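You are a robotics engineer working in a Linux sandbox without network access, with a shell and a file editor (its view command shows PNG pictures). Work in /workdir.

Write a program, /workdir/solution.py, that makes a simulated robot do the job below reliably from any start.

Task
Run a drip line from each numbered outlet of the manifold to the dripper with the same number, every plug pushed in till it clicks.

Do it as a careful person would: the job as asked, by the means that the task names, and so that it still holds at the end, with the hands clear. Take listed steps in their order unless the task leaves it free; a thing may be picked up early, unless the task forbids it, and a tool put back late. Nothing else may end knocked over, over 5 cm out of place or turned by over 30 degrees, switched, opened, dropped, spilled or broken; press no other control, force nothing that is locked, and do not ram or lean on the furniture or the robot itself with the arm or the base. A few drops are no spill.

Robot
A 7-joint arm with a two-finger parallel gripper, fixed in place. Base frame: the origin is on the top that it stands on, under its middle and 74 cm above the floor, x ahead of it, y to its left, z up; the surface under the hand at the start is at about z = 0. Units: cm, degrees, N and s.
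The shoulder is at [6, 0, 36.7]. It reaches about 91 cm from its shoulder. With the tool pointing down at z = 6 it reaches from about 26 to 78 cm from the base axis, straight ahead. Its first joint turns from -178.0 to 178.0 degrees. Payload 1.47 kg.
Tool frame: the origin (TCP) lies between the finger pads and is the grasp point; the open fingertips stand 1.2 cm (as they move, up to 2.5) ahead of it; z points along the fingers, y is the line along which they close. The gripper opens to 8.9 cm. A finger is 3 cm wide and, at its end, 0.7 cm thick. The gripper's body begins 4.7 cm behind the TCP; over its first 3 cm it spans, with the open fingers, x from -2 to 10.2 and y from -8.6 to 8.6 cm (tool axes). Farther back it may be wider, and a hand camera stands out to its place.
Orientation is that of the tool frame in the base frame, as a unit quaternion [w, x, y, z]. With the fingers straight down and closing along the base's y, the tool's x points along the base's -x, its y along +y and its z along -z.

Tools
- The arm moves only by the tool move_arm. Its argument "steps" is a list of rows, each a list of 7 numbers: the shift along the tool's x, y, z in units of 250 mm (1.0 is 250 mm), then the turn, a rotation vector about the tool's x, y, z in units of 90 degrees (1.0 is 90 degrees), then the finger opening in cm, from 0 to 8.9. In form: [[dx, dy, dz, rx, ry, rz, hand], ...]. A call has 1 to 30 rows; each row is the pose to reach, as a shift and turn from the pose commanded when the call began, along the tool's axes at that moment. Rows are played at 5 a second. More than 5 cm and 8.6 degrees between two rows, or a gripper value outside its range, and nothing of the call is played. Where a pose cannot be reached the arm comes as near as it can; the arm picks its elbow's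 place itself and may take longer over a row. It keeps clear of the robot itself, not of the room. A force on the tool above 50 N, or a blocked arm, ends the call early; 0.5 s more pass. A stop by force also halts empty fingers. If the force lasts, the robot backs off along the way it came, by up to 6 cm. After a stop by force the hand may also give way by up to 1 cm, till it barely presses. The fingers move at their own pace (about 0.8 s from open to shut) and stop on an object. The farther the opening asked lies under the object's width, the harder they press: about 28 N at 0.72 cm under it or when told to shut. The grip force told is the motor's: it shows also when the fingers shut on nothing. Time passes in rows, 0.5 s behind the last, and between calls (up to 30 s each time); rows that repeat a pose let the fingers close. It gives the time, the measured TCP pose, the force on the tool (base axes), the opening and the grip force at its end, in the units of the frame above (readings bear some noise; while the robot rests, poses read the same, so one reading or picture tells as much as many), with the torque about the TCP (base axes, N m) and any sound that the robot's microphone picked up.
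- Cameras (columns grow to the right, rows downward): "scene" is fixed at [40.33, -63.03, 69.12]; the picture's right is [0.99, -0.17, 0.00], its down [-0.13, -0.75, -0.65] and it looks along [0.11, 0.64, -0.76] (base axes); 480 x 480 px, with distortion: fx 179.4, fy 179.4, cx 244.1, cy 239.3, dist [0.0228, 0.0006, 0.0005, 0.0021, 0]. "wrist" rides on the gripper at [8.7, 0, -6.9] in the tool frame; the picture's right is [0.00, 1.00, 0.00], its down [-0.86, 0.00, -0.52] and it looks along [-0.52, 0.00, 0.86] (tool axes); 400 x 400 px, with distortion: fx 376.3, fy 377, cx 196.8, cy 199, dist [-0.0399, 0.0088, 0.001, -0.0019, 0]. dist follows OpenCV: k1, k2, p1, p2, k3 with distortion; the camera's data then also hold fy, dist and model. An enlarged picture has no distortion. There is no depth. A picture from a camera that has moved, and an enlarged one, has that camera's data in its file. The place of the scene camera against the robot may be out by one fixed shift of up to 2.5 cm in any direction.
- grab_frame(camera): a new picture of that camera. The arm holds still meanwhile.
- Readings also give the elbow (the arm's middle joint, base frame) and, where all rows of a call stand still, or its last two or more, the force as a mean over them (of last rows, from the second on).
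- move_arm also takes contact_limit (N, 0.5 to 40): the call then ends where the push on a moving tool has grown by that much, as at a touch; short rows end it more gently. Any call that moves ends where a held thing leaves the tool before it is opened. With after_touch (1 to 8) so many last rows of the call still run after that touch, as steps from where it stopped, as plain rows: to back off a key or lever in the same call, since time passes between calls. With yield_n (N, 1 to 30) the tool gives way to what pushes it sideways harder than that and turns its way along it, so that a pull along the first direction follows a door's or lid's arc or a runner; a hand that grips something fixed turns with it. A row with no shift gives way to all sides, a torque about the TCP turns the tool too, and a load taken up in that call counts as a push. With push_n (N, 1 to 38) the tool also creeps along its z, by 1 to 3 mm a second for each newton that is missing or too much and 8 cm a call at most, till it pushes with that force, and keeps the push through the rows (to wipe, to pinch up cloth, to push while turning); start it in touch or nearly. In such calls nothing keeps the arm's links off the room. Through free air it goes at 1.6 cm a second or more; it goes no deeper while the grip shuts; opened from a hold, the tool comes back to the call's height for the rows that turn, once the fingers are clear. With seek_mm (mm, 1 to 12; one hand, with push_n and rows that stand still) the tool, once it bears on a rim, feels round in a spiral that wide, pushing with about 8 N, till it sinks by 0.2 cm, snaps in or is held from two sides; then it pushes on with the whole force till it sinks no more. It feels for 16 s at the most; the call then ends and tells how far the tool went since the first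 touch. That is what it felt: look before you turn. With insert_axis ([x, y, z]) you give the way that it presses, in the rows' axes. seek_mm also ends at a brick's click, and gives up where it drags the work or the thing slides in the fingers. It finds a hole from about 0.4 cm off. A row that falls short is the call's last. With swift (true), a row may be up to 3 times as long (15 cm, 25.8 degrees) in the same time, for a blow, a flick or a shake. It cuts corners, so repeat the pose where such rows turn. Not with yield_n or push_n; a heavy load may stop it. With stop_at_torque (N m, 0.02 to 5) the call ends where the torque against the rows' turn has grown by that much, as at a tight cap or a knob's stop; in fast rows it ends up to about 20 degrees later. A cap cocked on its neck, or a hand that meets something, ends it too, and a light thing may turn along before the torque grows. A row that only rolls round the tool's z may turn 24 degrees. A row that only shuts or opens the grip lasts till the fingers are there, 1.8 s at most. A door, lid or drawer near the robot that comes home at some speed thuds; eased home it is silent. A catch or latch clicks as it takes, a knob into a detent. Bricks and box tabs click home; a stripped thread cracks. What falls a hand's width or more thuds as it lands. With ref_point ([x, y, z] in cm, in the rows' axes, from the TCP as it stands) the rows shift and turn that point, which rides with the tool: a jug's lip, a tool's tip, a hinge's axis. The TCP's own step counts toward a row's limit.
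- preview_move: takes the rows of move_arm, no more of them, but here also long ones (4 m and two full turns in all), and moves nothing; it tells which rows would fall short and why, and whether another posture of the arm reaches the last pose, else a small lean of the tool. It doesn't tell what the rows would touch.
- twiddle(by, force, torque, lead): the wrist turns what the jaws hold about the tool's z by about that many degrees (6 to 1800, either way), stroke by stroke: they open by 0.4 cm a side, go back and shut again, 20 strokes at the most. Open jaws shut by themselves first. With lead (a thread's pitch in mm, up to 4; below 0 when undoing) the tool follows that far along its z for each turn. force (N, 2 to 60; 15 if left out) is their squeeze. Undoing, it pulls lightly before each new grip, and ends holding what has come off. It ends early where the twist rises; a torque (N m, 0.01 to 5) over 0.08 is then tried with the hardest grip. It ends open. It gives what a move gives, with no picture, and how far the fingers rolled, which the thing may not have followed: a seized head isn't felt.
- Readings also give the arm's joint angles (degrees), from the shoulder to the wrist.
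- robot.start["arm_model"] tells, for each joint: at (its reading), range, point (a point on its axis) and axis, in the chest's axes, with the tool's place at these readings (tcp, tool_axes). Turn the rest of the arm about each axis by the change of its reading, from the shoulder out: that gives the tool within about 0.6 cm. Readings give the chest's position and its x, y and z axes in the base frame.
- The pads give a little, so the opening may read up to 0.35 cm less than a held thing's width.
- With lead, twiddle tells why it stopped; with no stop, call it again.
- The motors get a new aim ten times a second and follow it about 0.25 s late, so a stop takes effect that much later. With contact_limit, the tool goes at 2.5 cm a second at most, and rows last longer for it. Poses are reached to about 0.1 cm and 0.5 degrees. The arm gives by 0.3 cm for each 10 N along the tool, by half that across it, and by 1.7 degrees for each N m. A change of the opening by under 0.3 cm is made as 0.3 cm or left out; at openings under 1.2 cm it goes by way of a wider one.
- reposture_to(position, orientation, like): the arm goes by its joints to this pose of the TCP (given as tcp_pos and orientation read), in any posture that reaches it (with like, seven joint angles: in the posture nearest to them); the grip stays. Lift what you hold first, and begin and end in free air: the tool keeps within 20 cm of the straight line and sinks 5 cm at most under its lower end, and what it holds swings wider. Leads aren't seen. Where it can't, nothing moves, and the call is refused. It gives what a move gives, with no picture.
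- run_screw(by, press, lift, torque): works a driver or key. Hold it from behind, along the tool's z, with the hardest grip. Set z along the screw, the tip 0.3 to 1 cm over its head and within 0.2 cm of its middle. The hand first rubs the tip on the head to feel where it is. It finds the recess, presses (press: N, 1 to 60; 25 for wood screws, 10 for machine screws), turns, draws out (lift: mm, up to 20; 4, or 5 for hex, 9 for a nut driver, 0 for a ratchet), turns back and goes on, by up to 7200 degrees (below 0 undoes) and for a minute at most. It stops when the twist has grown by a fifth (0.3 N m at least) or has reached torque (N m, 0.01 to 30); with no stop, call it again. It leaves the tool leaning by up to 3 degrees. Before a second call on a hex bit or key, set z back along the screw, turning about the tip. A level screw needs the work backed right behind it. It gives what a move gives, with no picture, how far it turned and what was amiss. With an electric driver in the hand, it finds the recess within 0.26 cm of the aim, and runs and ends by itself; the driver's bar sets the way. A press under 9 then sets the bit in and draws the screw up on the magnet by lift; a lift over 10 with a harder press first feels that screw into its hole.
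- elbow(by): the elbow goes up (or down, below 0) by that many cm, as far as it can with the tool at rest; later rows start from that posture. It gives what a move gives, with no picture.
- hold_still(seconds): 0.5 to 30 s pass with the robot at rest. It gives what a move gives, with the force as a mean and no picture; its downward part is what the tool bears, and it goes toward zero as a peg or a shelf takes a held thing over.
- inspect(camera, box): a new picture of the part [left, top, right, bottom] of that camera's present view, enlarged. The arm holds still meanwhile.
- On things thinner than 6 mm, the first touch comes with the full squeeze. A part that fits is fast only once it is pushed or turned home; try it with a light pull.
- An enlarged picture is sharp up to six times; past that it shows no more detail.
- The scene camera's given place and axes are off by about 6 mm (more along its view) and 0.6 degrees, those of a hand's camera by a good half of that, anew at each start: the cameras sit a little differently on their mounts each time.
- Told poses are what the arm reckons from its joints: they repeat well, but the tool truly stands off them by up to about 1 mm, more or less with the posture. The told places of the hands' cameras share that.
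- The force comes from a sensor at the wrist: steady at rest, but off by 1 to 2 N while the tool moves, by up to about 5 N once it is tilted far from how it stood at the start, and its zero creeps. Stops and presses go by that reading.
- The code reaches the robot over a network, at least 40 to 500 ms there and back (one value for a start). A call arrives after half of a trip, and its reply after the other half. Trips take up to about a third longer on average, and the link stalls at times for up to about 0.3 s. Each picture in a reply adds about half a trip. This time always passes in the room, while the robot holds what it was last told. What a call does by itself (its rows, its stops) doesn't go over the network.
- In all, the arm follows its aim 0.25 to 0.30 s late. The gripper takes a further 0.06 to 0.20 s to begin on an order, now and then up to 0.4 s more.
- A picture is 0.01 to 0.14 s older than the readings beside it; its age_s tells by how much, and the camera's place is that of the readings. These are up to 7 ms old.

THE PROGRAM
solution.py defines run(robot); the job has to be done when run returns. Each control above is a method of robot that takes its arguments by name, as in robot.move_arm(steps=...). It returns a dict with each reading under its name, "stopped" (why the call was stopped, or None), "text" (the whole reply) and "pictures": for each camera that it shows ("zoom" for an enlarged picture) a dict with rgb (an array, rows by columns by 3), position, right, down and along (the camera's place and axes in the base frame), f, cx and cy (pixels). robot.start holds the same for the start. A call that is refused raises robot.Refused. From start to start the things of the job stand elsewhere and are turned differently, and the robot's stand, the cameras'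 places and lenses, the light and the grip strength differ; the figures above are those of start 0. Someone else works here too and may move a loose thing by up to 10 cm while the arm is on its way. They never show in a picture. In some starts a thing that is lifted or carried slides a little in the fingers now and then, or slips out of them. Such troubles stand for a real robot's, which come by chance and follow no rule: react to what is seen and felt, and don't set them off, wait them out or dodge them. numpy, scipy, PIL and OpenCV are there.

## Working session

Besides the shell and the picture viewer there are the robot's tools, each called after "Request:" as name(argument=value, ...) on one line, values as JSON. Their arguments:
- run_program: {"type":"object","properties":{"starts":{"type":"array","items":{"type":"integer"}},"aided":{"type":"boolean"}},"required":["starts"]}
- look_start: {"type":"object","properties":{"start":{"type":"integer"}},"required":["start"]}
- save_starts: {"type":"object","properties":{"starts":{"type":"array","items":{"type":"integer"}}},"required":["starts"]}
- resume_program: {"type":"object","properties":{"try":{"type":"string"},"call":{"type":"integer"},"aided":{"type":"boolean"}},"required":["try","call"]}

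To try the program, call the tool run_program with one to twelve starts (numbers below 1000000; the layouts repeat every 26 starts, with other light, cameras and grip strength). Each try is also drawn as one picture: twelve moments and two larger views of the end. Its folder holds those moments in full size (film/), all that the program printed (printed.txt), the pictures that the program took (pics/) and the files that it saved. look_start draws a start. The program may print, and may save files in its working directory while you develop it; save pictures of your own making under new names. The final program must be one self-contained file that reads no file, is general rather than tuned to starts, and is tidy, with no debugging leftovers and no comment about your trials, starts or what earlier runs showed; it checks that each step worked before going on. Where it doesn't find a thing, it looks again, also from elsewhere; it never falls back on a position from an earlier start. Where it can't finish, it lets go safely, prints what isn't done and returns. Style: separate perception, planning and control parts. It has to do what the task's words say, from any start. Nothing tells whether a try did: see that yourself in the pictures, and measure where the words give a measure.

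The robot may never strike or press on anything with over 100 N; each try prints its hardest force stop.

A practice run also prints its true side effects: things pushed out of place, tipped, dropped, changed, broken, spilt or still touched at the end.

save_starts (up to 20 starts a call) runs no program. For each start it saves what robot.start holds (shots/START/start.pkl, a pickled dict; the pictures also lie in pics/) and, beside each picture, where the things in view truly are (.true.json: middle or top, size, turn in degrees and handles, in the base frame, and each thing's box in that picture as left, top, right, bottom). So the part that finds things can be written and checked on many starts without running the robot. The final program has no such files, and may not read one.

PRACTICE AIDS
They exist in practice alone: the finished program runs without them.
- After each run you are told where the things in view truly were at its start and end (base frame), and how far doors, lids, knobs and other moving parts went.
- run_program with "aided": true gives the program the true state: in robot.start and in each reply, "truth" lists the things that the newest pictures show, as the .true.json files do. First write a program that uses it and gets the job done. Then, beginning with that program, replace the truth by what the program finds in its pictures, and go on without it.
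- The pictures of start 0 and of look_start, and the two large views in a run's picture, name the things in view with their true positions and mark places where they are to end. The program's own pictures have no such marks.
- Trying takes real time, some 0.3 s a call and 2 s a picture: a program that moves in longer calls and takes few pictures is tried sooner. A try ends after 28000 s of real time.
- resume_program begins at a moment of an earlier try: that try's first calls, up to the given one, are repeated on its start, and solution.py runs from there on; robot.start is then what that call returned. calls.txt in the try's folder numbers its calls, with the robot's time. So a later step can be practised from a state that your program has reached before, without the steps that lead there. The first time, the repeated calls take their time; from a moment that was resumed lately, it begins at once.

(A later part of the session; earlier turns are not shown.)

Request:
run_program(starts=[0,1,2,3,4,5,6,7,8,9,10,11], aided=true)

```text
start 0: the program ran to its end; ended at 25 s after 23 calls; force stops 0; side effects: none; picture: runs/011_start0/film.png
truly, at the start (base frame, cm): drip line middle [50.3, -34.2, 0.8]; drip line plug middle [42.8, -43.4, 0.8], turned 130.0 degrees; drip line plug middle [39.3, -38.8, 0.8], turned 123.0 degrees; drip line middle [49.8, -31.3, 0.5]; drip line plug middle [37.6, -30.6, 0.7], turned 72.0 degrees; drip line plug middle [42.2, -21.1, 0.7], turned 49.0 degrees; drip line middle [49.2, -6.7, 0.3]; drip line plug middle [40.6, -14.6, 0.7], turned 120.0 degrees; drip line plug middle [38.1, -10.3, 0.7], turned 120.0 degrees; drip line middle [44.6, 6.5, 0.4]; drip line plug middle [36.7, -1.1, 0.7], turned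 120.0 degrees; drip line middle [62.1, 13.9, 0.3]; drip line plug middle [51.4, 9.0, 0.7], turned 103.0 degrees; drip line plug middle [50.3, 13.8, 0.7], turned 103.0 degrees
truly, at the end (base frame, cm): drip line middle [50.3, -34.2, 0.8]; drip line plug middle [42.8, -43.4, 0.8], turned 130.0 degrees; drip line plug middle [39.3, -38.8, 0.8], turned 123.0 degrees; drip line middle [49.8, -31.3, 0.5]; drip line plug middle [37.6, -30.6, 0.7], turned 72.0 degrees; drip line plug middle [42.2, -21.1, 0.7], turned 49.0 degrees; drip line middle [49.2, -6.7, 0.3]; drip line plug middle [40.6, -14.6, 0.7], turned 120.0 degrees; drip line plug middle [38.1, -10.3, 0.7], turned 120.0 degrees; drip line middle [44.6, 6.5, 0.4]; drip line plug middle [36.7, -1.1, 0.7], turned 120.0 degrees; drip line middle [62.1, 13.9, 0.3]
 3.7 [48.05, 5.23, 42.02] [-0.001, 0.97, -0.001, 0.241] [0.1, 0.7, 0.7] [-0.09, 0.06, -0.04] 8.88 0.1 [] []
[8.9, -31.2, -0.2, 140.7, -6.1, 43.0, 12.2]
 5.9 [47.99, -14.87, 42.06] [-0.001, 0.97, -0.001, 0.241] [0.1, 0.5, 0.5] [-0.07, 0.05, -0.04] 8.88 0.0 [] []
[5.8, -28.5, -25.6, 135.9, -3.9, 43.7, -17.7]
 7.7 [48.03, -34.86, 42.11] [-0.002, 0.971, 0.001, 0.24] [0.5, 0.1, 0.5] [-0.03, 0.09, -0.02] 8.88 0.1 [] []
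[12.5, -3.5, -57.6, 111.4, 21.2, 52.5, -56.0]
 10.5 [46.02, -42.86, 20.15] [-0.001, 0.995, 0.002, -0.103] [0.1, -0.4, -0.3] [0.06, 0.02, -0.03] 8.88 0.1 [] []
[-8.0, 48.5, -51.0, 84.7, 28.3, 71.1, -62.0]
 12.9 [46.02, -28.92, 20.13] [-0.001, 0.995, 0.002, -0.103] [0.1, -0.3, -0.2] [0.04, 0.01, -0.01] 8.88 0.1 [] []
[16.9, 34.1, -57.4, 109.8, 23.9, 62.6, -51.4]
 14.6 [46.03, -14.97, 20.02] [0.003, 0.995, 0.0, -0.103] [-0.2, -0.3, -0.2] [0.05, -0.02, -0.01] 8.88 0.1 [] []
[42.4, 22.4, -64.0, 124.5, 18.1, 58.0, -33.2]
 16.2 [46.01, -0.91, 19.95] [0.003, 0.995, 0.0, -0.103] [-0.1, -0.2, -0.3] [0.03, -0.01, -0.02] 8.88 0.0 [] []
[64.4, 16.0, -67.1, 129.8, 16.2, 57.1, -13.8]
 17.8 [46.01, 13.16, 19.94] [0.003, 0.995, 0.0, -0.103] [0.3, 0.1, 0.0] [-0.01, 0.03, 0.0] 8.88 0.0 [] []
[74.4, 18.8, -60.1, 125.3, 21.8, 59.2, 0.4]

start 1: the program ran to its end; ended at 30 s after 23 calls; force stops 0; side effects: none; picture: runs/011_start1/film.png
truly, at the start (base frame, cm): drip line middle [53.7, -45.3, 0.3]; drip line plug middle [42.0, -45.3, 0.7], turned 78.0 degrees; drip line plug middle [43.1, -40.4, 0.7], turned 78.0 degrees; drip line middle [44.3, -35.3, 0.3]; drip line plug middle [35.3, -43.0, 0.7], turned 115.0 degrees; drip line plug middle [33.2, -38.4, 0.7], turned 115.0 degrees; drip line middle [48.6, -19.4, 0.3]; drip line plug middle [39.6, -27.0, 0.7], turned 118.0 degrees; drip line plug middle [37.3, -22.6, 0.7], turned 118.0 degrees; drip line middle [42.8, -0.9, 0.3]; drip line plug middle [32.1, -2.4, 0.7], turned 83.0 degrees; drip line plug middle [32.6, 2.6, 0.7], turned 84.0 degrees; drip line middle [60.8, -1.7, 0.3]; drip line plug middle [49.5, 1.3, 0.7], turned 63.0 degrees; drip line plug middle [51.7, 5.7, 0.7], turned 63.0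 degrees
truly, at the end (base frame, cm): drip line middle [53.7, -45.3, 0.3]; drip line plug middle [42.0, -45.3, 0.7], turned 78.0 degrees; drip line plug middle [43.1, -40.4, 0.7], turned 78.0 degrees; drip line middle [44.3, -35.3, 0.3]; drip line plug middle [35.3, -43.0, 0.7], turned 115.0 degrees; drip line plug middle [33.2, -38.4, 0.7], turned 115.0 degrees; drip line middle [48.6, -19.4, 0.3]; drip line plug middle [39.6, -27.0, 0.7], turned 118.0 degrees; drip line plug middle [37.3, -22.6, 0.7], turned 118.0 degrees; drip line middle [42.8, -0.9, 0.3]; drip line plug middle [32.1, -2.4, 0.7], turned 83.0 degrees; drip line plug middle [32.6, 2.6, 0.7], turned 84.0 degrees; drip line middle [60.8, -1.7, 0.3]
 3.9 [48.0, 0.17, 42.02] [0.002, 0.971, 0.0, 0.241] [0.1, -0.1, 0.1] [0.03, 0.02, 0.0] 8.88 0.1 [] []
[1.4, -32.2, -0.9, 141.5, -1.4, 42.8, 1.3]
 6.3 [48.07, -19.81, 41.88] [0.0, 0.971, -0.001, 0.24] [-0.2, -0.3, 0.4] [0.04, 0.01, 0.01] 8.88 0.1 [] []
[-0.1, -23.3, -26.6, 131.9, 3.0, 44.1, -28.7]
 8.7 [48.12, -39.81, 41.78] [0.001, 0.971, 0.0, 0.24] [-0.1, 0.3, 0.1] [-0.03, 0.0, -0.04] 8.88 0.2 [] []
[-3.2, 8.5, -50.7, 102.2, 33.6, 58.8, -66.8]
 11.3 [46.13, -47.75, 19.85] [-0.001, 0.995, 0.001, -0.102] [-0.1, -0.2, -0.7] [0.02, -0.02, -0.02] 8.88 0.1 [] []
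[-20.0, 52.9, -43.7, 72.0, 25.3, 74.2, -61.4]
 13.7 [46.07, -33.68, 19.79] [-0.001, 0.995, 0.002, -0.101] [-0.2, -0.1, -0.4] [-0.01, -0.02, -0.01] 8.88 0.0 [] []
[4.6, 36.1, -49.8, 103.0, 21.5, 63.1, -53.1]
 15.9 [46.03, -19.67, 19.88] [0.0, 0.995, 0.001, -0.101] [-0.3, 0.1, -0.2] [-0.02, -0.02, -0.01] 8.88 0.2 [] []
[27.9, 22.2, -55.1, 121.0, 15.3, 57.6, -36.4]
 18.1 [46.04, -5.67, 19.91] [0.0, 0.995, 0.001, -0.101] [-0.1, -0.2, 0.0] [0.03, -0.01, 0.0] 8.88 0.0 [] []
[47.2, 12.2, -55.6, 129.4, 10.1, 55.7, -15.5]
 20.3 [46.06, 8.37, 20.03] [-0.001, 0.995, 0.001, -0.101] [0.0, 0.3, -0.3] [-0.05, -0.01, 0.02] 8.88 0.0 [] []
[59.5, 11.7, -49.9, 128.3, 13.0, 56.4, 0.8]

start 2: the program ran to its end; ended at 24 s after 23 calls; force stops 0; side effects: none; picture: runs/011_start2/film.png
truly, at the start (base frame, cm): drip line middle [56.3, 2.9, 0.4]; drip line plug middle [45.5, -1.4, 0.9], turned 99.0 degrees; drip line plug middle [44.6, 3.2, 0.7], turned 101.0 degrees; drip line middle [43.0, -2.8, 0.3]; drip line plug middle [31.4, -1.5, 0.7], turned 71.0 degrees; drip line plug middle [33.0, 3.3, 0.7], turned 71.0 degrees; drip line middle [48.4, 15.7, 0.3]; drip line plug middle [37.4, 11.7, 0.7], turned 98.0 degrees; drip line plug middle [36.7, 16.7, 0.7], turned 98.0 degrees; drip line middle [53.8, 32.4, 0.3]; drip line plug middle [42.2, 33.8, 0.7], turned 71.0 degrees; drip line plug middle [43.8, 38.5, 0.7], turned 71.0 degrees; drip line middle [54.1, 55.7, 0.3]; drip line plug middle [44.5, 49.0, 0.7], turned 113.0 degrees; drip line plug middle [42.6, 53.6, 0.7], turned 113.0 degrees
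truly, at the end (base frame, cm): drip line middle [56.3, 2.9, 0.4]; drip line plug middle [45.5, -1.4, 0.9], turned 99.0 degrees; drip line plug middle [44.6, 3.2, 0.7], turned 101.0 degrees; drip line middle [43.0, -2.8, 0.3]; drip line plug middle [31.4, -1.5, 0.7], turned 71.0 degrees; drip line plug middle [33.0, 3.3, 0.7], turned 71.0 degrees; drip line middle [48.4, 15.7, 0.3]; drip line plug middle [37.4, 11.7, 0.7], turned 98.0 degrees; drip line plug middle [36.7, 16.7, 0.7], turned 98.0 degrees; drip line middle [53.8, 32.4, 0.3]; drip line plug middle [42.2, 33.8, 0.7], turned 71.0 degrees; drip line plug middle [43.8, 38.5, 0.7], turned 71.0 degrees; drip line middle [54.1, 55.7, 0.3]
 3.3 [47.97, 6.04, 42.0] [0.0, 0.97, -0.001, 0.243] [0.1, -0.2, 0.3] [0.03, 0.04, 0.02] 8.87 0.0 [] []
[7.6, -31.2, 2.1, 140.8, -5.2, 42.8, 12.8]
 5.3 [48.02, 26.12, 42.02] [0.002, 0.97, 0.0, 0.243] [0.3, 0.0, -0.3] [0.0, 0.0, 0.0] 8.87 0.0 [] []
[8.2, -15.3, 27.0, 124.7, -12.8, 46.7, 42.8]
 7.2 [48.01, 46.07, 41.92] [0.002, 0.97, -0.001, 0.242] [0.3, -0.2, -0.2] [0.02, 0.02, 0.01] 8.87 0.1 [] []
[22.3, 19.5, 40.0, 88.1, -40.1, 66.6, 72.5]
 9.4 [45.91, 48.01, 19.93] [-0.016, 0.981, -0.161, -0.105] [-0.3, 0.1, -0.8] [-0.01, -0.01, -0.01] 8.87 0.1 [] []
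[20.8, 48.1, 38.1, 77.8, -17.4, 66.9, 75.9]
 10.9 [45.91, 40.06, 20.06] [-0.002, 0.994, 0.002, -0.106] [0.1, 0.1, -0.3] [-0.02, 0.03, 0.0] 8.87 0.1 [] []
[8.3, 41.1, 43.7, 91.6, -19.8, 66.5, 55.5]
 12.5 [45.91, 26.05, 20.03] [0.0, 0.994, 0.002, -0.106] [-0.2, 0.0, -0.5] [0.02, -0.01, 0.0] 8.87 0.1 [] []
[-11.7, 25.2, 46.2, 113.9, -13.0, 59.3, 40.9]
 14.2 [46.0, 12.01, 20.03] [0.0, 0.994, 0.001, -0.107] [0.2, -0.8, 0.0] [0.11, 0.03, -0.03] 8.87 0.1 [] []
[-30.3, 13.3, 46.9, 126.3, -7.4, 56.6, 21.4]
 16.6 [46.02, -1.88, 19.99] [0.001, 0.994, 0.001, -0.107] [0.0, 0.1, -0.3] [-0.02, 0.02, 0.0] 8.87 0.1 [] []
[-40.6, 8.7, 38.8, 129.6, -7.1, 56.2, 2.9]

start 3: the program ran to its end; ended at 28 s after 23 calls; force stops 0; side effects: none; picture: runs/011_start3/film.png
truly, at the start (base frame, cm): drip line middle [52.6, -50.8, 0.3]; drip line plug middle [41.9, -55.5, 0.7], turned 101.0 degrees; drip line plug middle [40.9, -50.6, 0.7], turned 101.0 degrees; drip line middle [48.6, -40.7, 0.3]; drip line plug middle [37.1, -43.0, 0.7], turned 89.0 degrees; drip line plug middle [37.2, -38.0, 0.7], turned 89.0 degrees; drip line middle [47.8, -26.4, 0.3]; drip line plug middle [36.5, -23.1, 0.7], turned 61.0 degrees; drip line plug middle [38.9, -18.7, 0.7], turned 61.0 degrees; drip line middle [48.2, -6.0, 0.3]; drip line plug middle [37.4, -10.5, 0.7], turned 101.0 degrees; drip line plug middle [36.5, -5.6, 0.7], turned 101.0 degrees; drip line middle [52.8, 2.7, 0.3]; drip line plug middle [41.6, -0.7, 0.7], turned 95.0 degrees; drip line plug middle [41.2, 4.3, 0.7], turned 95.0 degrees
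truly, at the end (base frame, cm): drip line middle [52.6, -50.8, 0.3]; drip line plug middle [41.9, -55.5, 0.7], turned 101.0 degrees; drip line plug middle [40.9, -50.6, 0.7], turned 101.0 degrees; drip line middle [48.6, -40.7, 0.3]; drip line plug middle [37.1, -43.0, 0.7], turned 89.0 degrees; drip line plug middle [37.2, -38.0, 0.7], turned 89.0 degrees; drip line middle [47.8, -26.4, 0.3]; drip line plug middle [36.5, -23.1, 0.7], turned 61.0 degrees; drip line plug middle [38.9, -18.7, 0.7], turned 61.0 degrees; drip line middle [48.2, -6.0, 0.3]; drip line plug middle [37.4, -10.5, 0.7], turned 101.0 degrees; drip line plug middle [36.5, -5.6, 0.7], turned 101.0 degrees; drip line middle [52.8, 2.7, 0.3]; drip line plug middle [41.6, -0.7, 0.7], turned 95.0 degrees; drip line plug middle [41.2, 4.3, 0.7], turned 95.0 degrees
 3.6 [47.99, -5.56, 41.99] [0.002, 0.97, -0.001, 0.242] [-1.2, -0.6, -1.3] [0.15, -0.28, 0.17] 8.88 0.0 [] []
[-10.8, -31.2, 1.5, 140.8, 7.3, 42.9, -13.4]
 6.0 [48.13, -25.68, 41.98] [-0.001, 0.971, -0.001, 0.24] [-1.0, -1.1, -0.5] [0.2, -0.24, 0.17] 8.88 0.1 [] []
[-12.1, -15.0, -23.0, 124.9, 13.9, 46.9, -43.0]
 8.3 [48.17, -45.68, 41.86] [-0.001, 0.971, -0.001, 0.24] [-0.9, -1.1, -0.7] [0.19, -0.23, 0.18] 8.88 0.1 [] []
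[-25.0, 18.1, -35.7, 88.9, 37.8, 65.2, -70.9]
 10.8 [46.08, -47.94, 19.83] [0.015, 0.983, 0.152, -0.104] [-0.4, 0.2, -0.1] [-0.07, -0.04, -0.02] 8.88 0.1 [] []
[-23.0, 47.3, -34.7, 77.4, 14.9, 66.8, -73.4]
 12.6 [46.08, -39.58, 19.94] [-0.002, 0.995, 0.0, -0.103] [-0.5, 0.4, 0.3] [-0.1, -0.07, -0.03] 8.88 0.0 [] []
[-10.6, 39.2, -39.8, 92.3, 17.2, 65.7, -53.8]
 14.7 [46.07, -25.54, 19.99] [-0.002, 0.995, 0.002, -0.104] [-0.2, 0.1, 0.1] [-0.05, -0.02, -0.02] 8.88 0.0 [] []
[9.8, 23.8, -43.4, 114.5, 11.6, 58.7, -39.7]
 16.7 [45.99, -11.56, 20.0] [-0.002, 0.995, 0.001, -0.104] [-0.2, 0.8, 0.0] [-0.15, -0.01, 0.0] 8.88 0.0 [] []
[24.6, 11.5, -40.4, 127.0, 5.3, 55.9, -19.5]
 19.4 [46.03, 2.35, 20.0] [-0.003, 0.995, 0.001, -0.104] [-0.3, 0.5, -0.3] [-0.1, -0.01, -0.02] 8.88 0.0 [] []
[34.2, 7.6, -31.8, 129.9, 5.8, 55.6, -1.6]

start 4: the program ran to its end; ended at 27 s after 23 calls; force stops 0; side effects: none; picture: runs/011_start4/film.png
truly, at the start (base frame, cm): drip line middle [57.6, -5.2, 0.3]; drip line plug middle [46.0, -6.7, 0.7], turned 85.0 degrees; drip line plug middle [46.5, -1.7, 0.7], turned 85.0 degrees; drip line middle [55.5, 6.5, 0.3]; drip line plug middle [43.8, 7.2, 0.7], turned 74.0 degrees; drip line plug middle [45.2, 12.0, 0.7], turned 74.0 degrees; drip line middle [45.5, 26.1, 0.3]; drip line plug middle [33.9, 27.7, 0.7], turned 70.0 degrees; drip line plug middle [35.6, 32.4, 0.7], turned 70.0 degrees; drip line middle [47.4, 45.4, 0.3]; drip line plug middle [37.2, 40.4, 0.7], turned 111.0 degrees; drip line plug middle [35.4, 45.1, 0.7], turned 111.0 degrees; drip line middle [59.5, 52.3, 0.3]; drip line plug middle [48.0, 50.4, 0.7], turned 87.0 degrees; drip line plug middle [48.2, 55.4, 0.7], turned 87.0 degrees
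truly, at the end (base frame, cm): drip line middle [57.6, -5.2, 0.3]; drip line plug middle [46.0, -6.7, 0.7], turned 85.0 degrees; drip line plug middle [46.5, -1.7, 0.7], turned 85.0 degrees; drip line middle [55.5, 6.5, 0.3]; drip line plug middle [43.8, 7.2, 0.7], turned 74.0 degrees; drip line plug middle [45.2, 12.0, 0.7], turned 74.0 degrees; drip line middle [45.5, 26.1, 0.3]; drip line plug middle [33.9, 27.7, 0.7], turned 70.0 degrees; drip line plug middle [35.6, 32.4, 0.7], turned 70.0 degrees; drip line middle [47.4, 45.4, 0.3]; drip line plug middle [37.2, 40.4, 0.7], turned 111.0 degrees; drip line plug middle [35.4, 45.1, 0.7], turned 111.0 degrees; drip line middle [59.5, 52.3, 0.3]
 3.8 [48.0, 4.34, 42.04] [0.0, 0.97, -0.002, 0.243] [-0.4, -0.2, -0.4] [0.03, -0.07, 0.01] 8.88 0.0 [] []
[6.6, -31.7, 0.6, 141.1, -4.6, 42.7, 10.1]
 5.9 [47.87, 24.36, 41.92] [0.001, 0.97, -0.002, 0.242] [-0.8, -0.6, 0.5] [0.1, -0.07, 0.05] 8.88 0.0 [] []
[7.6, -17.7, 25.6, 127.2, -10.8, 45.8, 40.0]
 7.8 [47.83, 44.36, 41.89] [0.001, 0.97, -0.002, 0.242] [-0.5, -0.7, 0.1] [0.09, -0.04, 0.05] 8.88 0.1 [] []
[18.7, 16.0, 41.3, 92.6, -38.2, 64.3, 71.5]
 10.0 [45.75, 47.97, 19.89] [-0.01, 0.987, -0.117, -0.107] [0.1, 0.2, 0.5] [-0.03, 0.01, 0.01] 8.88 0.0 [] []
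[21.2, 49.0, 38.6, 76.3, -18.5, 69.0, 71.6]
 11.6 [45.85, 38.28, 19.92] [0.0, 0.995, 0.0, -0.104] [0.1, -0.2, 0.2] [0.02, 0.02, 0.0] 8.88 0.0 [] []
[5.9, 38.7, 43.8, 95.4, -19.2, 65.0, 54.5]
 14.1 [46.01, 24.27, 19.9] [0.0, 0.995, 0.001, -0.104] [0.2, -0.3, 0.6] [0.04, 0.02, 0.0] 8.88 0.0 [] []
[-15.3, 24.0, 47.7, 116.1, -13.4, 58.6, 39.4]
 16.7 [45.89, 10.33, 19.94] [0.0, 0.995, 0.002, -0.104] [0.2, 0.2, 0.2] [-0.02, 0.02, 0.01] 8.88 0.1 [] []
[-33.3, 12.2, 47.7, 127.7, -7.4, 55.9, 19.3]
 18.4 [45.98, -3.69, 19.96] [-0.001, 0.995, 0.002, -0.104] [-0.1, 0.1, 0.3] [-0.02, -0.02, 0.0] 8.88 0.0 [] []
[-43.4, 8.6, 39.2, 129.7, -7.5, 55.8, 0.8]

start 5: the program ran to its end; ended at 26 s after 23 calls; force stops 0; side effects: none; picture: runs/011_start5/film.png
truly, at the start (base frame, cm): drip line middle [43.8, -2.2, 0.3]; drip line plug middle [33.1, 2.6, 0.7], turned 53.0 degrees; drip line plug middle [36.1, 6.6, 0.7], turned 53.0 degrees; drip line middle [49.4, 30.2, 0.3]; drip line plug middle [39.8, 23.5, 0.7], turned 112.0 degrees; drip line plug middle [37.9, 28.1, 0.7], turned 112.0 degrees; drip line middle [47.7, 40.4, 0.3]; drip line plug middle [38.1, 34.0, 0.7], turned 109.0 degrees; drip line plug middle [35.9, 38.7, 0.7], turned 110.0 degrees; drip line middle [54.2, 46.0, 0.6]; drip line plug middle [42.7, 44.9, 0.8], turned 85.0 degrees; drip line plug middle [42.9, 48.1, 0.7], turned 91.0 degrees; drip line middle [54.7, 58.2, 0.3]; drip line plug middle [43.0, 57.2, 0.7], turned 82.0 degrees; drip line plug middle [43.7, 62.2, 0.7], turned 82.0 degrees
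truly, at the end (base frame, cm): drip line middle [43.8, -2.2, 0.3]; drip line plug middle [33.1, 2.6, 0.7], turned 53.0 degrees; drip line plug middle [36.1, 6.6, 0.7], turned 53.0 degrees; drip line middle [49.4, 30.2, 0.3]; drip line plug middle [39.8, 23.5, 0.7], turned 112.0 degrees; drip line plug middle [37.9, 28.1, 0.7], turned 112.0 degrees; drip line middle [47.7, 40.4, 0.3]; drip line plug middle [38.1, 34.0, 0.7], turned 109.0 degrees; drip line plug middle [35.9, 38.7, 0.7], turned 110.0 degrees; drip line middle [54.2, 46.0, 0.6]; drip line plug middle [42.7, 44.9, 0.8], turned 85.0 degrees; drip line plug middle [42.9, 48.1, 0.7], turned 91.0 degrees; drip line middle [54.7, 58.2, 0.3]; drip line plug middle [43.0, 57.2, 0.7], turned 82.0 degrees; drip line plug middle [43.7, 62.2, 0.7], turned 82.0 degrees
 4.0 [48.02, 12.33, 41.93] [0.001, 0.97, 0.0, 0.242] [-0.2, 0.0, 0.3] [-0.01, 0.0, 0.0] 8.88 0.0 [] []
[20.8, -27.3, -0.8, 137.5, -14.2, 44.2, 28.0]
 6.8 [47.93, 32.4, 42.09] [0.002, 0.97, 0.001, 0.243] [-0.1, 0.0, 0.1] [0.0, -0.02, 0.0] 8.88 0.1 [] []
[23.8, -5.8, 19.8, 115.6, -22.2, 51.2, 54.8]
 9.7 [46.14, 52.47, 42.13] [0.002, 0.97, 0.001, 0.242] [-0.1, -0.1, 0.2] [0.02, -0.01, 0.01] 8.88 0.1 [] []
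[42.0, 27.6, 26.2, 73.5, -39.1, 72.2, 73.5]
 12.1 [46.0, 48.17, 20.17] [-0.03, 0.95, -0.294, -0.1] [-0.3, 0.1, 0.1] [-0.02, -0.05, -0.01] 8.88 0.1 [] []
[26.2, 42.3, 27.7, 82.8, -7.3, 60.3, 85.9]
 14.2 [46.0, 46.55, 20.19] [-0.002, 0.995, 0.0, -0.104] [-0.2, 0.0, -0.3] [0.0, -0.02, -0.01] 8.88 0.0 [] []
[24.9, 46.2, 31.7, 76.5, -13.8, 70.6, 55.1]
 15.8 [45.93, 32.56, 20.17] [-0.003, 0.995, 0.0, -0.104] [-0.1, 0.2, 0.2] [-0.02, -0.01, 0.0] 8.88 0.1 [] []
[5.6, 28.2, 35.1, 105.6, -9.3, 60.5, 43.9]
 17.5 [45.97, 18.52, 20.14] [-0.003, 0.995, 0.0, -0.104] [0.0, 0.2, -0.3] [-0.04, 0.0, 0.0] 8.88 0.0 [] []
[-8.9, 14.5, 32.8, 122.2, -3.3, 56.5, 26.0]
 19.2 [45.96, 4.45, 20.14] [-0.003, 0.995, -0.001, -0.104] [-0.1, 0.3, 0.1] [-0.05, -0.01, 0.01] 8.88 0.1 [] []
[-19.4, 7.3, 25.5, 129.6, -1.9, 55.7, 7.5]

start 6: the program ran to its end; ended at 29 s after 23 calls; force stops 0; side effects: none; picture: runs/011_start6/film.png
truly, at the start (base frame, cm): drip line middle [46.5, 11.1, 0.5]; drip line plug middle [35.7, 6.2, 0.7], turned 102.0 degrees; drip line plug middle [34.8, 11.6, 0.7], turned 101.0 degrees; drip line middle [48.2, 11.2, 0.7]; drip line plug middle [38.7, 19.3, 0.8], turned 34.0 degrees; drip line plug middle [48.2, 23.8, 0.8], turned 15.0 degrees; drip line middle [46.1, 36.1, 0.3]; drip line plug middle [35.3, 31.7, 0.7], turned 97.0 degrees; drip line plug middle [34.1, 37.4, 0.7], turned 97.0 degrees; drip line middle [52.4, 45.7, 0.5]; drip line plug middle [40.5, 47.3, 0.7], turned 69.0 degrees; drip line plug middle [43.9, 54.4, 0.8], turned 56.0 degrees; drip line middle [45.2, 55.8, 0.3]; drip line plug middle [34.6, 60.9, 0.7], turned 52.0 degrees; drip line plug middle [37.7, 64.8, 0.7], turned 52.0 degrees
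truly, at the end (base frame, cm): drip line middle [46.5, 11.1, 0.5]; drip line plug middle [35.7, 6.2, 0.7], turned 102.0 degrees; drip line plug middle [34.8, 11.6, 0.7], turned 101.0 degrees; drip line middle [48.2, 11.2, 0.7]; drip line plug middle [38.7, 19.3, 0.8], turned 34.0 degrees; drip line plug middle [48.2, 23.8, 0.8], turned 15.0 degrees; drip line middle [46.1, 36.1, 0.3]; drip line plug middle [35.3, 31.7, 0.7], turned 97.0 degrees; drip line plug middle [34.1, 37.4, 0.7], turned 97.0 degrees; drip line middle [52.4, 45.7, 0.5]; drip line plug middle [40.5, 47.3, 0.7], turned 69.0 degrees; drip line plug middle [43.9, 54.4, 0.8], turned 56.0 degrees; drip line middle [45.2, 55.8, 0.3]; drip line plug middle [34.6, 60.9, 0.7], turned 52.0 degrees; drip line plug middle [37.7, 64.8, 0.7], turned 52.0 degrees
 4.2 [48.0, 15.47, 41.99] [-0.001, 0.97, 0.001, 0.243] [-0.1, -0.1, 0.2] [0.0, 0.01, 0.01] 8.89 0.0 [] []
[21.9, -24.9, 2.2, 135.5, -14.4, 44.4, 32.1]
 6.8 [48.01, 35.6, 41.97] [-0.001, 0.97, 0.001, 0.242] [-0.1, -0.1, -0.3] [0.01, -0.03, 0.01] 8.89 0.0 [] []
[25.6, -1.0, 21.3, 110.5, -24.8, 53.2, 58.9]
 9.2 [41.83, 55.56, 42.04] [-0.001, 0.97, -0.001, 0.242] [-0.3, 0.2, 0.3] [-0.03, -0.05, -0.02] 8.89 0.0 [] []
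[47.4, 29.6, 26.8, 70.4, -40.5, 75.5, 78.1]
 12.2 [46.04, 47.95, 19.93] [-0.034, 0.932, -0.347, -0.099] [0.4, -0.1, -0.1] [0.01, 0.05, 0.01] 8.89 0.0 [] []
[25.9, 41.3, 27.4, 85.0, -6.7, 57.9, 91.8]
 14.6 [45.99, 47.97, 20.03] [-0.004, 0.994, -0.043, -0.105] [0.0, 0.2, 0.2] [-0.02, 0.01, 0.0] 8.89 0.1 [] []
[25.4, 48.6, 33.3, 73.6, -15.3, 70.9, 61.3]
 16.7 [45.96, 35.47, 19.99] [0.001, 0.995, -0.003, -0.104] [0.0, -0.4, 0.1] [0.03, -0.01, -0.02] 8.89 0.0 [] []
[8.7, 32.1, 35.5, 100.5, -11.5, 62.1, 47.9]
 18.8 [45.94, 21.54, 19.98] [-0.001, 0.994, -0.001, -0.106] [0.2, 0.2, 0.0] [-0.02, 0.03, 0.0] 8.89 0.2 [] []
[-9.0, 18.0, 37.0, 119.2, -6.0, 57.2, 31.4]
 20.9 [45.88, 7.5, 20.06] [0.0, 0.994, -0.002, -0.106] [-0.1, -0.1, 0.1] [0.01, -0.01, 0.0] 8.89 0.0 [] []
[-20.8, 8.6, 30.9, 128.7, -2.6, 55.9, 12.2]

start 7: the program ran to its end; ended at 23 s after 23 calls; force stops 0; side effects: none; picture: runs/011_start7/film.png
truly, at the start (base frame, cm): drip line middle [51.7, -60.7, 0.3]; drip line plug middle [40.0, -60.8, 0.7], turned 78.0 degrees; drip line plug middle [41.0, -55.9, 0.7], turned 78.0 degrees; drip line middle [55.6, -39.8, 0.3]; drip line plug middle [44.9, -35.0, 0.7], turned 54.0 degrees; drip line plug middle [47.9, -31.0, 0.7], turned 54.0 degrees; drip line middle [47.9, -19.3, 0.3]; drip line plug middle [38.6, -26.3, 0.7], turned 115.0 degrees; drip line plug middle [36.8, -22.6, 0.7], turned 119.0 degrees; drip line middle [49.7, -14.6, 0.6]; drip line plug middle [37.9, -13.6, 0.8], turned 73.0 degrees; drip line plug middle [39.8, -8.1, 0.7], turned 70.0 degrees; drip line middle [63.0, -6.6, 0.3]; drip line plug middle [51.9, -2.9, 0.7], turned 59.0 degrees; drip line plug middle [54.5, 1.4, 0.7], turned 59.0 degrees
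truly, at the end (base frame, cm): drip line middle [51.7, -60.7, 0.3]; drip line middle [55.6, -39.8, 0.3]; drip line plug middle [44.9, -35.0, 0.7], turned 54.0 degrees; drip line plug middle [47.9, -31.0, 0.7], turned 54.0 degrees; drip line middle [47.9, -19.3, 0.3]; drip line plug middle [38.6, -26.3, 0.7], turned 115.0 degrees; drip line plug middle [36.8, -22.6, 0.7], turned 119.0 degrees; drip line middle [49.7, -14.6, 0.6]; drip line plug middle [37.9, -13.6, 0.8], turned 73.0 degrees; drip line plug middle [39.8, -8.1, 0.7], turned 70.0 degrees; drip line middle [63.0, -6.6, 0.3]; drip line plug middle [51.9, -2.9, 0.7], turned 59.0 degrees; drip line plug middle [54.5, 1.4, 0.7], turned 59.0 degrees
 3.2 [48.01, -9.67, 42.04] [0.0, 0.971, -0.001, 0.24] [-0.2, -0.1, 0.1] [0.03, 0.01, 0.0] 8.89 0.1 [] []
[-17.9, -29.1, 1.9, 138.8, 11.9, 44.0, -22.6]
 5.3 [48.05, -29.78, 41.99] [-0.001, 0.971, -0.002, 0.24] [-0.1, 0.1, 0.3] [-0.01, 0.03, -0.02] 8.89 0.1 [] []
[-20.3, -9.3, -20.0, 119.5, 19.3, 49.4, -50.5]
 7.5 [48.07, -49.75, 41.99] [-0.002, 0.97, 0.0, 0.243] [-0.2, 0.3, -0.1] [-0.03, 0.02, -0.04] 8.89 0.0 [] []
[-36.4, 24.6, -27.9, 78.7, 38.6, 69.1, -71.8]
 9.9 [46.12, -48.06, 19.99] [0.026, 0.965, 0.243, -0.098] [0.1, 0.1, -0.2] [-0.04, 0.01, 0.01] 8.89 0.0 [] []
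[-24.3, 44.2, -31.1, 81.0, 11.2, 62.4, -82.0]
 11.7 [46.1, -43.76, 19.96] [0.002, 0.995, 0.001, -0.103] [-0.1, -0.2, -0.1] [0.0, -0.03, 0.0] 8.89 0.0 [] []
[-19.1, 43.1, -35.0, 83.7, 15.4, 67.8, -54.9]
 13.4 [46.06, -29.72, 19.99] [0.002, 0.995, 0.002, -0.102] [-0.1, 0.2, 0.3] [-0.03, -0.02, 0.01] 8.89 0.1 [] []
[0.4, 26.2, -38.2, 109.6, 10.3, 59.2, -42.3]
 15.1 [46.05, -15.72, 19.97] [0.002, 0.995, 0.001, -0.102] [-0.1, 0.0, -0.3] [-0.02, -0.01, 0.0] 8.89 0.0 [] []
[14.9, 13.2, -35.7, 124.5, 4.0, 55.7, -23.5]
 16.9 [46.04, -1.74, 19.95] [0.001, 0.995, 0.002, -0.103] [0.1, -0.2, -0.2] [0.01, -0.01, 0.01] 8.89 0.0 [] []
[25.2, 7.3, -27.8, 130.1, 3.3, 55.2, -5.1]

start 8: the program ran to its end; ended at 26 s after 23 calls; force stops 0; side effects: none; picture: runs/011_start8/film.png
truly, at the start (base frame, cm): drip line middle [52.8, -0.4, 0.6]; drip line plug middle [42.1, -5.9, 0.7], turned 105.0 degrees; drip line plug middle [41.2, 0.4, 1.2], turned 101.0 degrees; drip line middle [44.5, 3.0, 0.3]; drip line plug middle [32.9, 2.0, 0.7], turned 83.0 degrees; drip line plug middle [33.5, 6.9, 0.7], turned 82.0 degrees; drip line middle [48.6, 27.9, 0.3]; drip line plug middle [36.9, 28.2, 0.7], turned 76.0 degrees; drip line plug middle [38.1, 33.0, 0.7], turned 76.0 degrees; drip line middle [46.3, 36.8, 0.3]; drip line plug middle [34.7, 38.5, 0.7], turned 69.0 degrees; drip line plug middle [36.5, 43.2, 0.7], turned 69.0 degrees; drip line middle [54.0, 53.0, 0.3]; drip line plug middle [42.6, 50.2, 0.7], turned 91.0 degrees; drip line plug middle [42.5, 55.2, 0.7], turned 91.0 degrees
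truly, at the end (base frame, cm): drip line middle [52.8, -0.4, 0.6]; drip line plug middle [41.2, 0.4, 1.2], turned 101.0 degrees; drip line middle [44.5, 3.0, 0.3]; drip line plug middle [32.9, 2.0, 0.7], turned 83.0 degrees; drip line plug middle [33.5, 6.9, 0.7], turned 82.0 degrees; drip line middle [48.6, 27.9, 0.3]; drip line plug middle [36.9, 28.2, 0.7], turned 76.0 degrees; drip line plug middle [38.1, 33.0, 0.7], turned 76.0 degrees; drip line middle [46.3, 36.8, 0.3]; drip line plug middle [34.7, 38.5, 0.7], turned 69.0 degrees; drip line plug middle [36.5, 43.2, 0.7], turned 69.0 degrees; drip line middle [54.0, 53.0, 0.3]; drip line plug middle [42.6, 50.2, 0.7], turned 91.0 degrees; drip line plug middle [42.5, 55.2, 0.7], turned 91.0 degrees
 3.7 [47.98, 4.69, 41.97] [0.0, 0.97, -0.002, 0.242] [0.3, 0.0, 0.1] [0.0, 0.05, -0.03] 8.88 0.1 [] []
[9.2, -31.6, -1.2, 141.1, -6.5, 42.8, 11.8]
 6.3 [47.9, 24.56, 42.04] [0.0, 0.97, -0.001, 0.243] [-0.2, -0.2, 0.2] [0.02, -0.01, -0.02] 8.88 0.1 [] []
[10.6, -17.2, 23.0, 126.9, -12.1, 46.0, 40.8]
 8.4 [47.9, 44.59, 42.06] [0.0, 0.97, -0.001, 0.242] [0.2, 0.0, 0.2] [0.0, 0.04, -0.03] 8.88 0.1 [] []
[21.7, 15.8, 37.9, 92.0, -37.2, 63.9, 70.8]
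 10.4 [45.91, 47.91, 20.19] [-0.015, 0.987, -0.123, -0.102] [0.1, 0.1, 0.6] [0.01, -0.01, 0.02] 8.88 0.1 [] []
[21.1, 47.9, 37.9, 77.4, -17.7, 67.8, 71.8]
 12.6 [45.82, 38.73, 20.0] [0.0, 0.995, 0.0, -0.104] [0.0, -0.2, 0.4] [0.03, -0.01, 0.01] 8.88 0.1 [] []
[7.3, 38.6, 42.6, 94.7, -18.3, 65.0, 54.2]
 14.4 [45.9, 24.56, 19.94] [-0.001, 0.995, 0.001, -0.104] [-0.1, -0.3, -0.2] [0.04, 0.0, 0.01] 8.88 0.0 [] []
[-13.6, 23.4, 46.2, 116.1, -12.3, 58.3, 39.0]
 16.1 [45.93, 10.63, 20.04] [-0.001, 0.995, 0.001, -0.104] [0.0, 0.1, 0.1] [-0.01, 0.0, 0.02] 8.88 0.0 [] []
[-28.9, 11.3, 43.5, 127.6, -5.6, 55.8, 18.3]
 17.7 [46.01, -3.41, 20.0] [-0.002, 0.995, 0.001, -0.104] [-0.3, -0.1, 0.3] [0.01, -0.05, 0.02] 8.88 0.0 [] []
[-38.7, 8.1, 34.7, 129.7, -6.3, 55.8, 0.3]

start 9: the program ran to its end; ended at 34 s after 23 calls; force stops 0; side effects: none; picture: runs/011_start9/film.png
truly, at the start (base frame, cm): drip line middle [51.5, 4.4, 0.3]; drip line plug middle [39.8, 4.5, 0.7], turned 77.0 degrees; drip line plug middle [40.9, 9.4, 0.7], turned 77.0 degrees; drip line middle [47.5, 15.5, 0.3]; drip line plug middle [36.7, 19.8, 0.7], turned 56.0 degrees; drip line plug middle [39.5, 24.0, 0.7], turned 56.0 degrees; drip line middle [46.7, 34.6, 0.3]; drip line plug middle [35.6, 30.7, 0.7], turned 97.0 degrees; drip line plug middle [35.0, 35.7, 0.7], turned 97.0 degrees; drip line middle [55.3, 52.9, 0.5]; drip line plug middle [44.7, 47.0, 0.7], turned 108.0 degrees; drip line plug middle [43.6, 54.0, 0.8], turned 97.0 degrees; drip line middle [45.7, 53.6, 0.3]; drip line plug middle [34.3, 50.7, 0.7], turned 92.0 degrees; drip line plug middle [34.2, 55.7, 0.7], turned 93.0 degrees
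truly, at the end (base frame, cm): drip line middle [51.5, 4.4, 0.3]; drip line plug middle [39.8, 4.5, 0.7], turned 77.0 degrees; drip line plug middle [40.9, 9.4, 0.7], turned 77.0 degrees; drip line middle [47.5, 15.5, 0.3]; drip line plug middle [36.7, 19.8, 0.7], turned 56.0 degrees; drip line plug middle [39.5, 24.0, 0.7], turned 56.0 degrees; drip line middle [46.7, 34.6, 0.3]; drip line plug middle [35.6, 30.7, 0.7], turned 97.0 degrees; drip line plug middle [35.0, 35.7, 0.7], turned 97.0 degrees; drip line middle [55.3, 52.9, 0.5]; drip line plug middle [44.7, 47.0, 0.7], turned 108.0 degrees; drip line plug middle [43.6, 54.0, 0.8], turned 97.0 degrees; drip line middle [45.7, 53.6, 0.3]; drip line plug middle [34.3, 50.7, 0.7], turned 92.0 degrees; drip line plug middle [34.2, 55.7, 0.7], turned 93.0 degrees
 3.7 [48.0, 10.04, 41.99] [0.001, 0.97, -0.003, 0.241] [0.0, 0.1, 0.1] [-0.01, 0.01, -0.01] 8.89 0.1 [] []
[16.4, -28.9, 0.0, 138.7, -11.3, 43.8, 23.0]
 7.3 [47.9, 30.07, 41.98] [0.001, 0.97, -0.001, 0.241] [0.1, -0.1, 0.2] [0.01, 0.03, 0.0] 8.89 0.0 [] []
[18.4, -9.3, 22.2, 119.2, -19.3, 49.5, 51.3]
 10.1 [47.69, 50.09, 41.98] [0.002, 0.97, -0.001, 0.241] [-0.1, 0.0, 0.0] [0.01, -0.01, 0.0] 8.89 0.0 [] []
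[35.6, 25.2, 29.9, 78.0, -39.5, 70.0, 72.6]
 14.0 [45.8, 48.04, 20.03] [-0.027, 0.963, -0.248, -0.102] [-0.2, 0.2, 0.1] [-0.02, -0.04, 0.0] 8.89 0.0 [] []
[24.2, 43.7, 31.1, 82.0, -10.3, 61.8, 82.2]
 16.3 [45.86, 44.21, 20.08] [-0.001, 0.995, 0.004, -0.103] [-0.4, -0.2, 0.0] [0.01, -0.06, -0.01] 8.89 0.0 [] []
[19.9, 43.2, 34.8, 83.1, -15.3, 68.2, 54.7]
 18.8 [45.89, 30.13, 20.08] [-0.001, 0.995, 0.003, -0.102] [0.2, 0.4, 0.2] [-0.06, 0.01, 0.01] 8.89 0.0 [] []
[0.3, 26.3, 38.0, 109.3, -10.2, 59.4, 42.3]
 21.1 [45.98, 16.12, 20.06] [-0.002, 0.995, 0.002, -0.102] [-0.3, -0.1, 0.2] [0.01, -0.05, 0.0] 8.89 0.0 [] []
[-14.3, 13.2, 35.5, 124.3, -3.9, 55.9, 23.4]
 24.2 [46.13, 2.28, 20.03] [-0.001, 0.995, 0.003, -0.103] [-0.1, 0.0, 0.0] [-0.01, -0.02, 0.0] 8.89 0.1 [] []
[-24.4, 7.4, 27.8, 129.8, -3.2, 55.4, 5.3]

start 10: the program ran to its end; ended at 25 s after 23 calls; force stops 0; side effects: none; picture: runs/011_start10/film.png
truly, at the start (base frame, cm): drip line middle [62.6, 4.5, 0.3]; drip line plug middle [52.1, -0.7, 0.7], turned 104.0 degrees; drip line plug middle [50.9, 4.1, 0.7], turned 104.0 degrees; drip line middle [53.9, 16.1, 0.3]; drip line plug middle [44.7, 8.8, 0.7], turned 116.0 degrees; drip line plug middle [42.5, 13.3, 0.7], turned 116.0 degrees; drip line middle [46.2, 31.1, 0.3]; drip line plug middle [37.8, 23.0, 0.7], turned 121.0 degrees; drip line plug middle [35.2, 27.3, 0.7], turned 121.0 degrees; drip line middle [49.9, 41.6, 0.3]; drip line plug middle [41.1, 33.9, 0.7], turned 118.0 degrees; drip line plug middle [38.7, 38.3, 0.7], turned 118.0 degrees; drip line middle [43.8, 52.9, 0.3]; drip line plug middle [32.3, 50.3, 0.7], turned 90.0 degrees; drip line plug middle [32.3, 55.3, 0.7], turned 90.0 degrees
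truly, at the end (base frame, cm): drip line middle [62.6, 4.5, 0.3]; drip line middle [53.9, 16.1, 0.3]; drip line plug middle [44.7, 8.8, 0.7], turned 116.0 degrees; drip line plug middle [42.5, 13.3, 0.7], turned 116.0 degrees; drip line middle [46.2, 31.1, 0.3]; drip line plug middle [37.8, 23.0, 0.7], turned 121.0 degrees; drip line plug middle [35.2, 27.3, 0.7], turned 121.0 degrees; drip line middle [49.9, 41.6, 0.3]; drip line plug middle [41.1, 33.9, 0.7], turned 118.0 degrees; drip line plug middle [38.7, 38.3, 0.7], turned 118.0 degrees; drip line middle [43.8, 52.9, 0.3]; drip line plug middle [32.3, 50.3, 0.7], turned 90.0 degrees; drip line plug middle [32.3, 55.3, 0.7], turned 90.0 degrees
 3.8 [48.04, 7.31, 42.03] [0.0, 0.97, 0.001, 0.242] [0.0, 0.2, 0.1] [-0.03, 0.02, 0.0] 8.88 0.1 [] []
[9.4, -30.5, 2.3, 140.2, -6.2, 42.9, 15.1]
 5.9 [47.95, 27.35, 42.0] [0.0, 0.97, 0.0, 0.242] [-0.2, 0.0, 0.1] [0.0, 0.0, 0.0] 8.88 0.1 [] []
[10.1, -13.7, 26.6, 123.3, -14.3, 47.2, 45.0]
 7.8 [48.02, 47.33, 41.95] [0.0, 0.97, 0.0, 0.242] [-0.3, 0.0, 0.3] [0.01, -0.01, 0.0] 8.88 0.0 [] []
[25.7, 21.4, 37.9, 85.2, -40.5, 67.6, 72.7]
 10.1 [46.0, 48.02, 19.99] [-0.021, 0.976, -0.191, -0.105] [-0.2, 0.0, 0.1] [0.01, -0.03, 0.0] 8.88 0.1 [] []
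[20.1, 47.6, 38.4, 78.9, -17.3, 65.7, 79.2]
 11.7 [45.96, 41.37, 19.99] [-0.003, 0.995, 0.002, -0.104] [-0.6, 0.4, -0.1] [-0.03, -0.06, 0.02] 8.88 0.0 [] []
[11.0, 42.2, 42.3, 89.1, -19.6, 67.0, 56.0]
 13.7 [45.9, 27.32, 19.93] [0.001, 0.995, -0.001, -0.104] [-0.4, 0.1, -0.4] [-0.01, -0.03, 0.0] 8.88 0.0 [] []
[-10.6, 26.8, 46.8, 112.5, -14.5, 59.6, 43.3]
 15.5 [45.96, 13.28, 20.0] [0.0, 0.995, -0.001, -0.104] [-0.2, -0.3, 0.2] [0.03, -0.05, -0.01] 8.88 0.1 [] []
[-30.2, 14.2, 48.4, 126.0, -8.2, 56.2, 23.7]
 17.2 [45.92, -0.73, 20.0] [0.0, 0.995, -0.001, -0.104] [-0.4, -0.8, 0.0] [0.1, -0.05, -0.03] 8.88 0.2 [] []
[-41.3, 8.3, 40.9, 130.2, -6.5, 55.7, 4.2]

start 11: the program ran to its end; ended at 22 s after 23 calls; force stops 0; side effects: none; picture: runs/011_start11/film.png
truly, at the start (base frame, cm): drip line middle [46.1, -5.6, 0.3]; drip line plug middle [35.8, -11.8, 0.7], turned 110.0 degrees; drip line plug middle [34.8, -7.2, 0.7], turned 112.0 degrees; drip line middle [48.6, 8.5, 0.3]; drip line plug middle [37.7, 12.1, 0.7], turned 60.0 degrees; drip line plug middle [39.6, 16.0, 0.7], turned 61.0 degrees; drip line middle [46.8, 29.4, 0.3]; drip line plug middle [38.8, 21.0, 0.7], turned 124.0 degrees; drip line plug middle [35.8, 25.0, 0.7], turned 124.0 degrees; drip line middle [49.3, 40.6, 0.3]; drip line plug middle [37.5, 40.2, 0.7], turned 80.0 degrees; drip line plug middle [38.5, 45.1, 0.7], turned 79.0 degrees; drip line middle [45.9, 55.4, 0.3]; drip line plug middle [34.2, 55.5, 0.7], turned 77.0 degrees; drip line plug middle [35.4, 60.4, 0.7], turned 77.0 degrees
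truly, at the end (base frame, cm): drip line middle [46.1, -5.6, 0.3]; drip line plug middle [35.8, -11.8, 0.7], turned 110.0 degrees; drip line plug middle [34.8, -7.2, 0.7], turned 112.0 degrees; drip line middle [48.6, 8.5, 0.3]; drip line plug middle [37.7, 12.1, 0.7], turned 60.0 degrees; drip line plug middle [39.6, 16.0, 0.7], turned 61.0 degrees; drip line middle [46.8, 29.4, 0.3]; drip line plug middle [38.8, 21.0, 0.7], turned 124.0 degrees; drip line plug middle [35.8, 25.0, 0.7], turned 124.0 degrees; drip line middle [49.3, 40.6, 0.3]; drip line plug middle [37.5, 40.2, 0.7], turned 80.0 degrees; drip line plug middle [38.5, 45.1, 0.7], turned 79.0 degrees; drip line middle [45.9, 55.4, 0.3]; drip line plug middle [34.2, 55.5, 0.7], turned 77.0 degrees; drip line plug middle [35.4, 60.4, 0.7], turned 77.0 degrees
 3.7 [48.03, 4.27, 42.03] [0.0, 0.97, -0.001, 0.242] [0.0, 0.0, 0.1] [-0.02, 0.0, 0.01] 8.88 0.1 [] []
[8.0, -31.6, -0.7, 141.1, -5.6, 42.8, 10.5]
 5.7 [47.88, 24.41, 42.0] [0.001, 0.97, 0.0, 0.242] [0.3, 0.5, 0.2] [-0.07, 0.05, -0.03] 8.88 0.0 [] []
[9.2, -17.4, 24.2, 127.0, -11.5, 46.0, 40.3]
 7.4 [47.93, 44.34, 41.94] [0.002, 0.97, 0.0, 0.242] [0.1, 0.1, 0.7] [-0.02, 0.06, 0.0] 8.88 0.1 [] []
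[20.0, 15.8, 39.6, 92.5, -37.6, 64.0, 70.9]
 9.4 [45.87, 48.11, 20.07] [-0.012, 0.988, -0.115, -0.105] [-0.4, 0.3, 0.4] [-0.04, -0.06, -0.01] 8.88 0.1 [] []
[20.8, 49.3, 39.4, 75.9, -19.1, 69.2, 71.6]
 10.7 [45.83, 38.32, 20.03] [-0.001, 0.995, 0.002, -0.102] [-0.4, 0.1, 0.4] [-0.01, -0.06, 0.0] 8.88 0.1 [] []
[5.2, 38.9, 44.7, 95.6, -19.8, 64.9, 54.6]
 12.2 [45.86, 24.32, 19.98] [-0.002, 0.995, 0.002, -0.103] [-0.4, -0.5, -0.2] [0.1, -0.06, -0.03] 8.88 0.1 [] []
[-16.6, 24.0, 49.1, 116.6, -13.7, 58.2, 39.7]
 13.8 [45.96, 10.3, 19.98] [-0.002, 0.995, 0.002, -0.103] [-0.1, 0.1, -0.3] [-0.01, 0.01, -0.01] 8.88 0.0 [] []
[-32.8, 11.9, 47.0, 127.9, -6.7, 55.6, 18.6]
 15.3 [45.92, -3.74, 20.0] [-0.002, 0.995, 0.002, -0.103] [-0.5, -0.2, -0.1] [0.03, -0.07, -0.01] 8.88 0.0 [] []
[-42.8, 8.2, 38.4, 130.0, -7.0, 55.6, 0.2]
```

```bash
cd /workdir; ls runs; cat runs/*_start6/printed.txt
```

```text
002_start1
003_start0
004_start0
006_start0
007_start0
008_start0
009_start0
010_start0
011_start0
011_start1
011_start10
011_start11
011_start2
011_start3
011_start4
011_start5
011_start6
011_start7
011_start8
011_start9
 4.2 [48.0, 15.47, 41.99] [-0.001, 0.97, 0.001, 0.243] [-0.1, -0.1, 0.2] [0.0, 0.01, 0.01] 8.89 0.0 [] []
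[21.9, -24.9, 2.2, 135.5, -14.4, 44.4, 32.1]
 6.8 [48.01, 35.6, 41.97] [-0.001, 0.97, 0.001, 0.242] [-0.1, -0.1, -0.3] [0.01, -0.03, 0.01] 8.89 0.0 [] []
[25.6, -1.0, 21.3, 110.5, -24.8, 53.2, 58.9]
 9.2 [41.83, 55.56, 42.04] [-0.001, 0.97, -0.001, 0.242] [-0.3, 0.2, 0.3] [-0.03, -0.05, -0.02] 8.89 0.0 [] []
[47.4, 29.6, 26.8, 70.4, -40.5, 75.5, 78.1]
 12.2 [46.04, 47.95, 19.93] [-0.034, 0.932, -0.347, -0.099] [0.4, -0.1, -0.1] [0.01, 0.05, 0.01] 8.89 0.0 [] []
[25.9, 41.3, 27.4, 85.0, -6.7, 57.9, 91.8]
 14.6 [45.99, 47.97, 20.03] [-0.004, 0.994, -0.043, -0.105] [0.0, 0.2, 0.2] [-0.02, 0.01, 0.0] 8.89 0.1 [] []
[25.4, 48.6, 33.3, 73.6, -15.3, 70.9, 61.3]
 16.7 [45.96, 35.47, 19.99] [0.001, 0.995, -0.003, -0.104] [0.0, -0.4, 0.1] [0.03, -0.01, -0.02] 8.89 0.0 [] []
[8.7, 32.1, 35.5, 100.5, -11.5, 62.1, 47.9]
 18.8 [45.94, 21.54, 19.98] [-0.001, 0.994, -0.001, -0.106] [0.2, 0.2, 0.0] [-0.02, 0.03, 0.0] 8.89 0.2 [] []
[-9.0, 18.0, 37.0, 119.2, -6.0, 57.2, 31.4]
 20.9 [45.88, 7.5, 20.06] [0.0, 0.994, -0.002, -0.106] [-0.1, -0.1, 0.1] [0.01, -0.01, 0.0] 8.89 0.0 [] []
[-20.8, 8.6, 30.9, 128.7, -2.6, 55.9, 12.2]
```

```bash
cd /workdir; sed -i 's/; short(r); print(r\[.joint angles.\])//' solution.py; grep -n "short(r)" solution.py
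```

```text
(no output)
```

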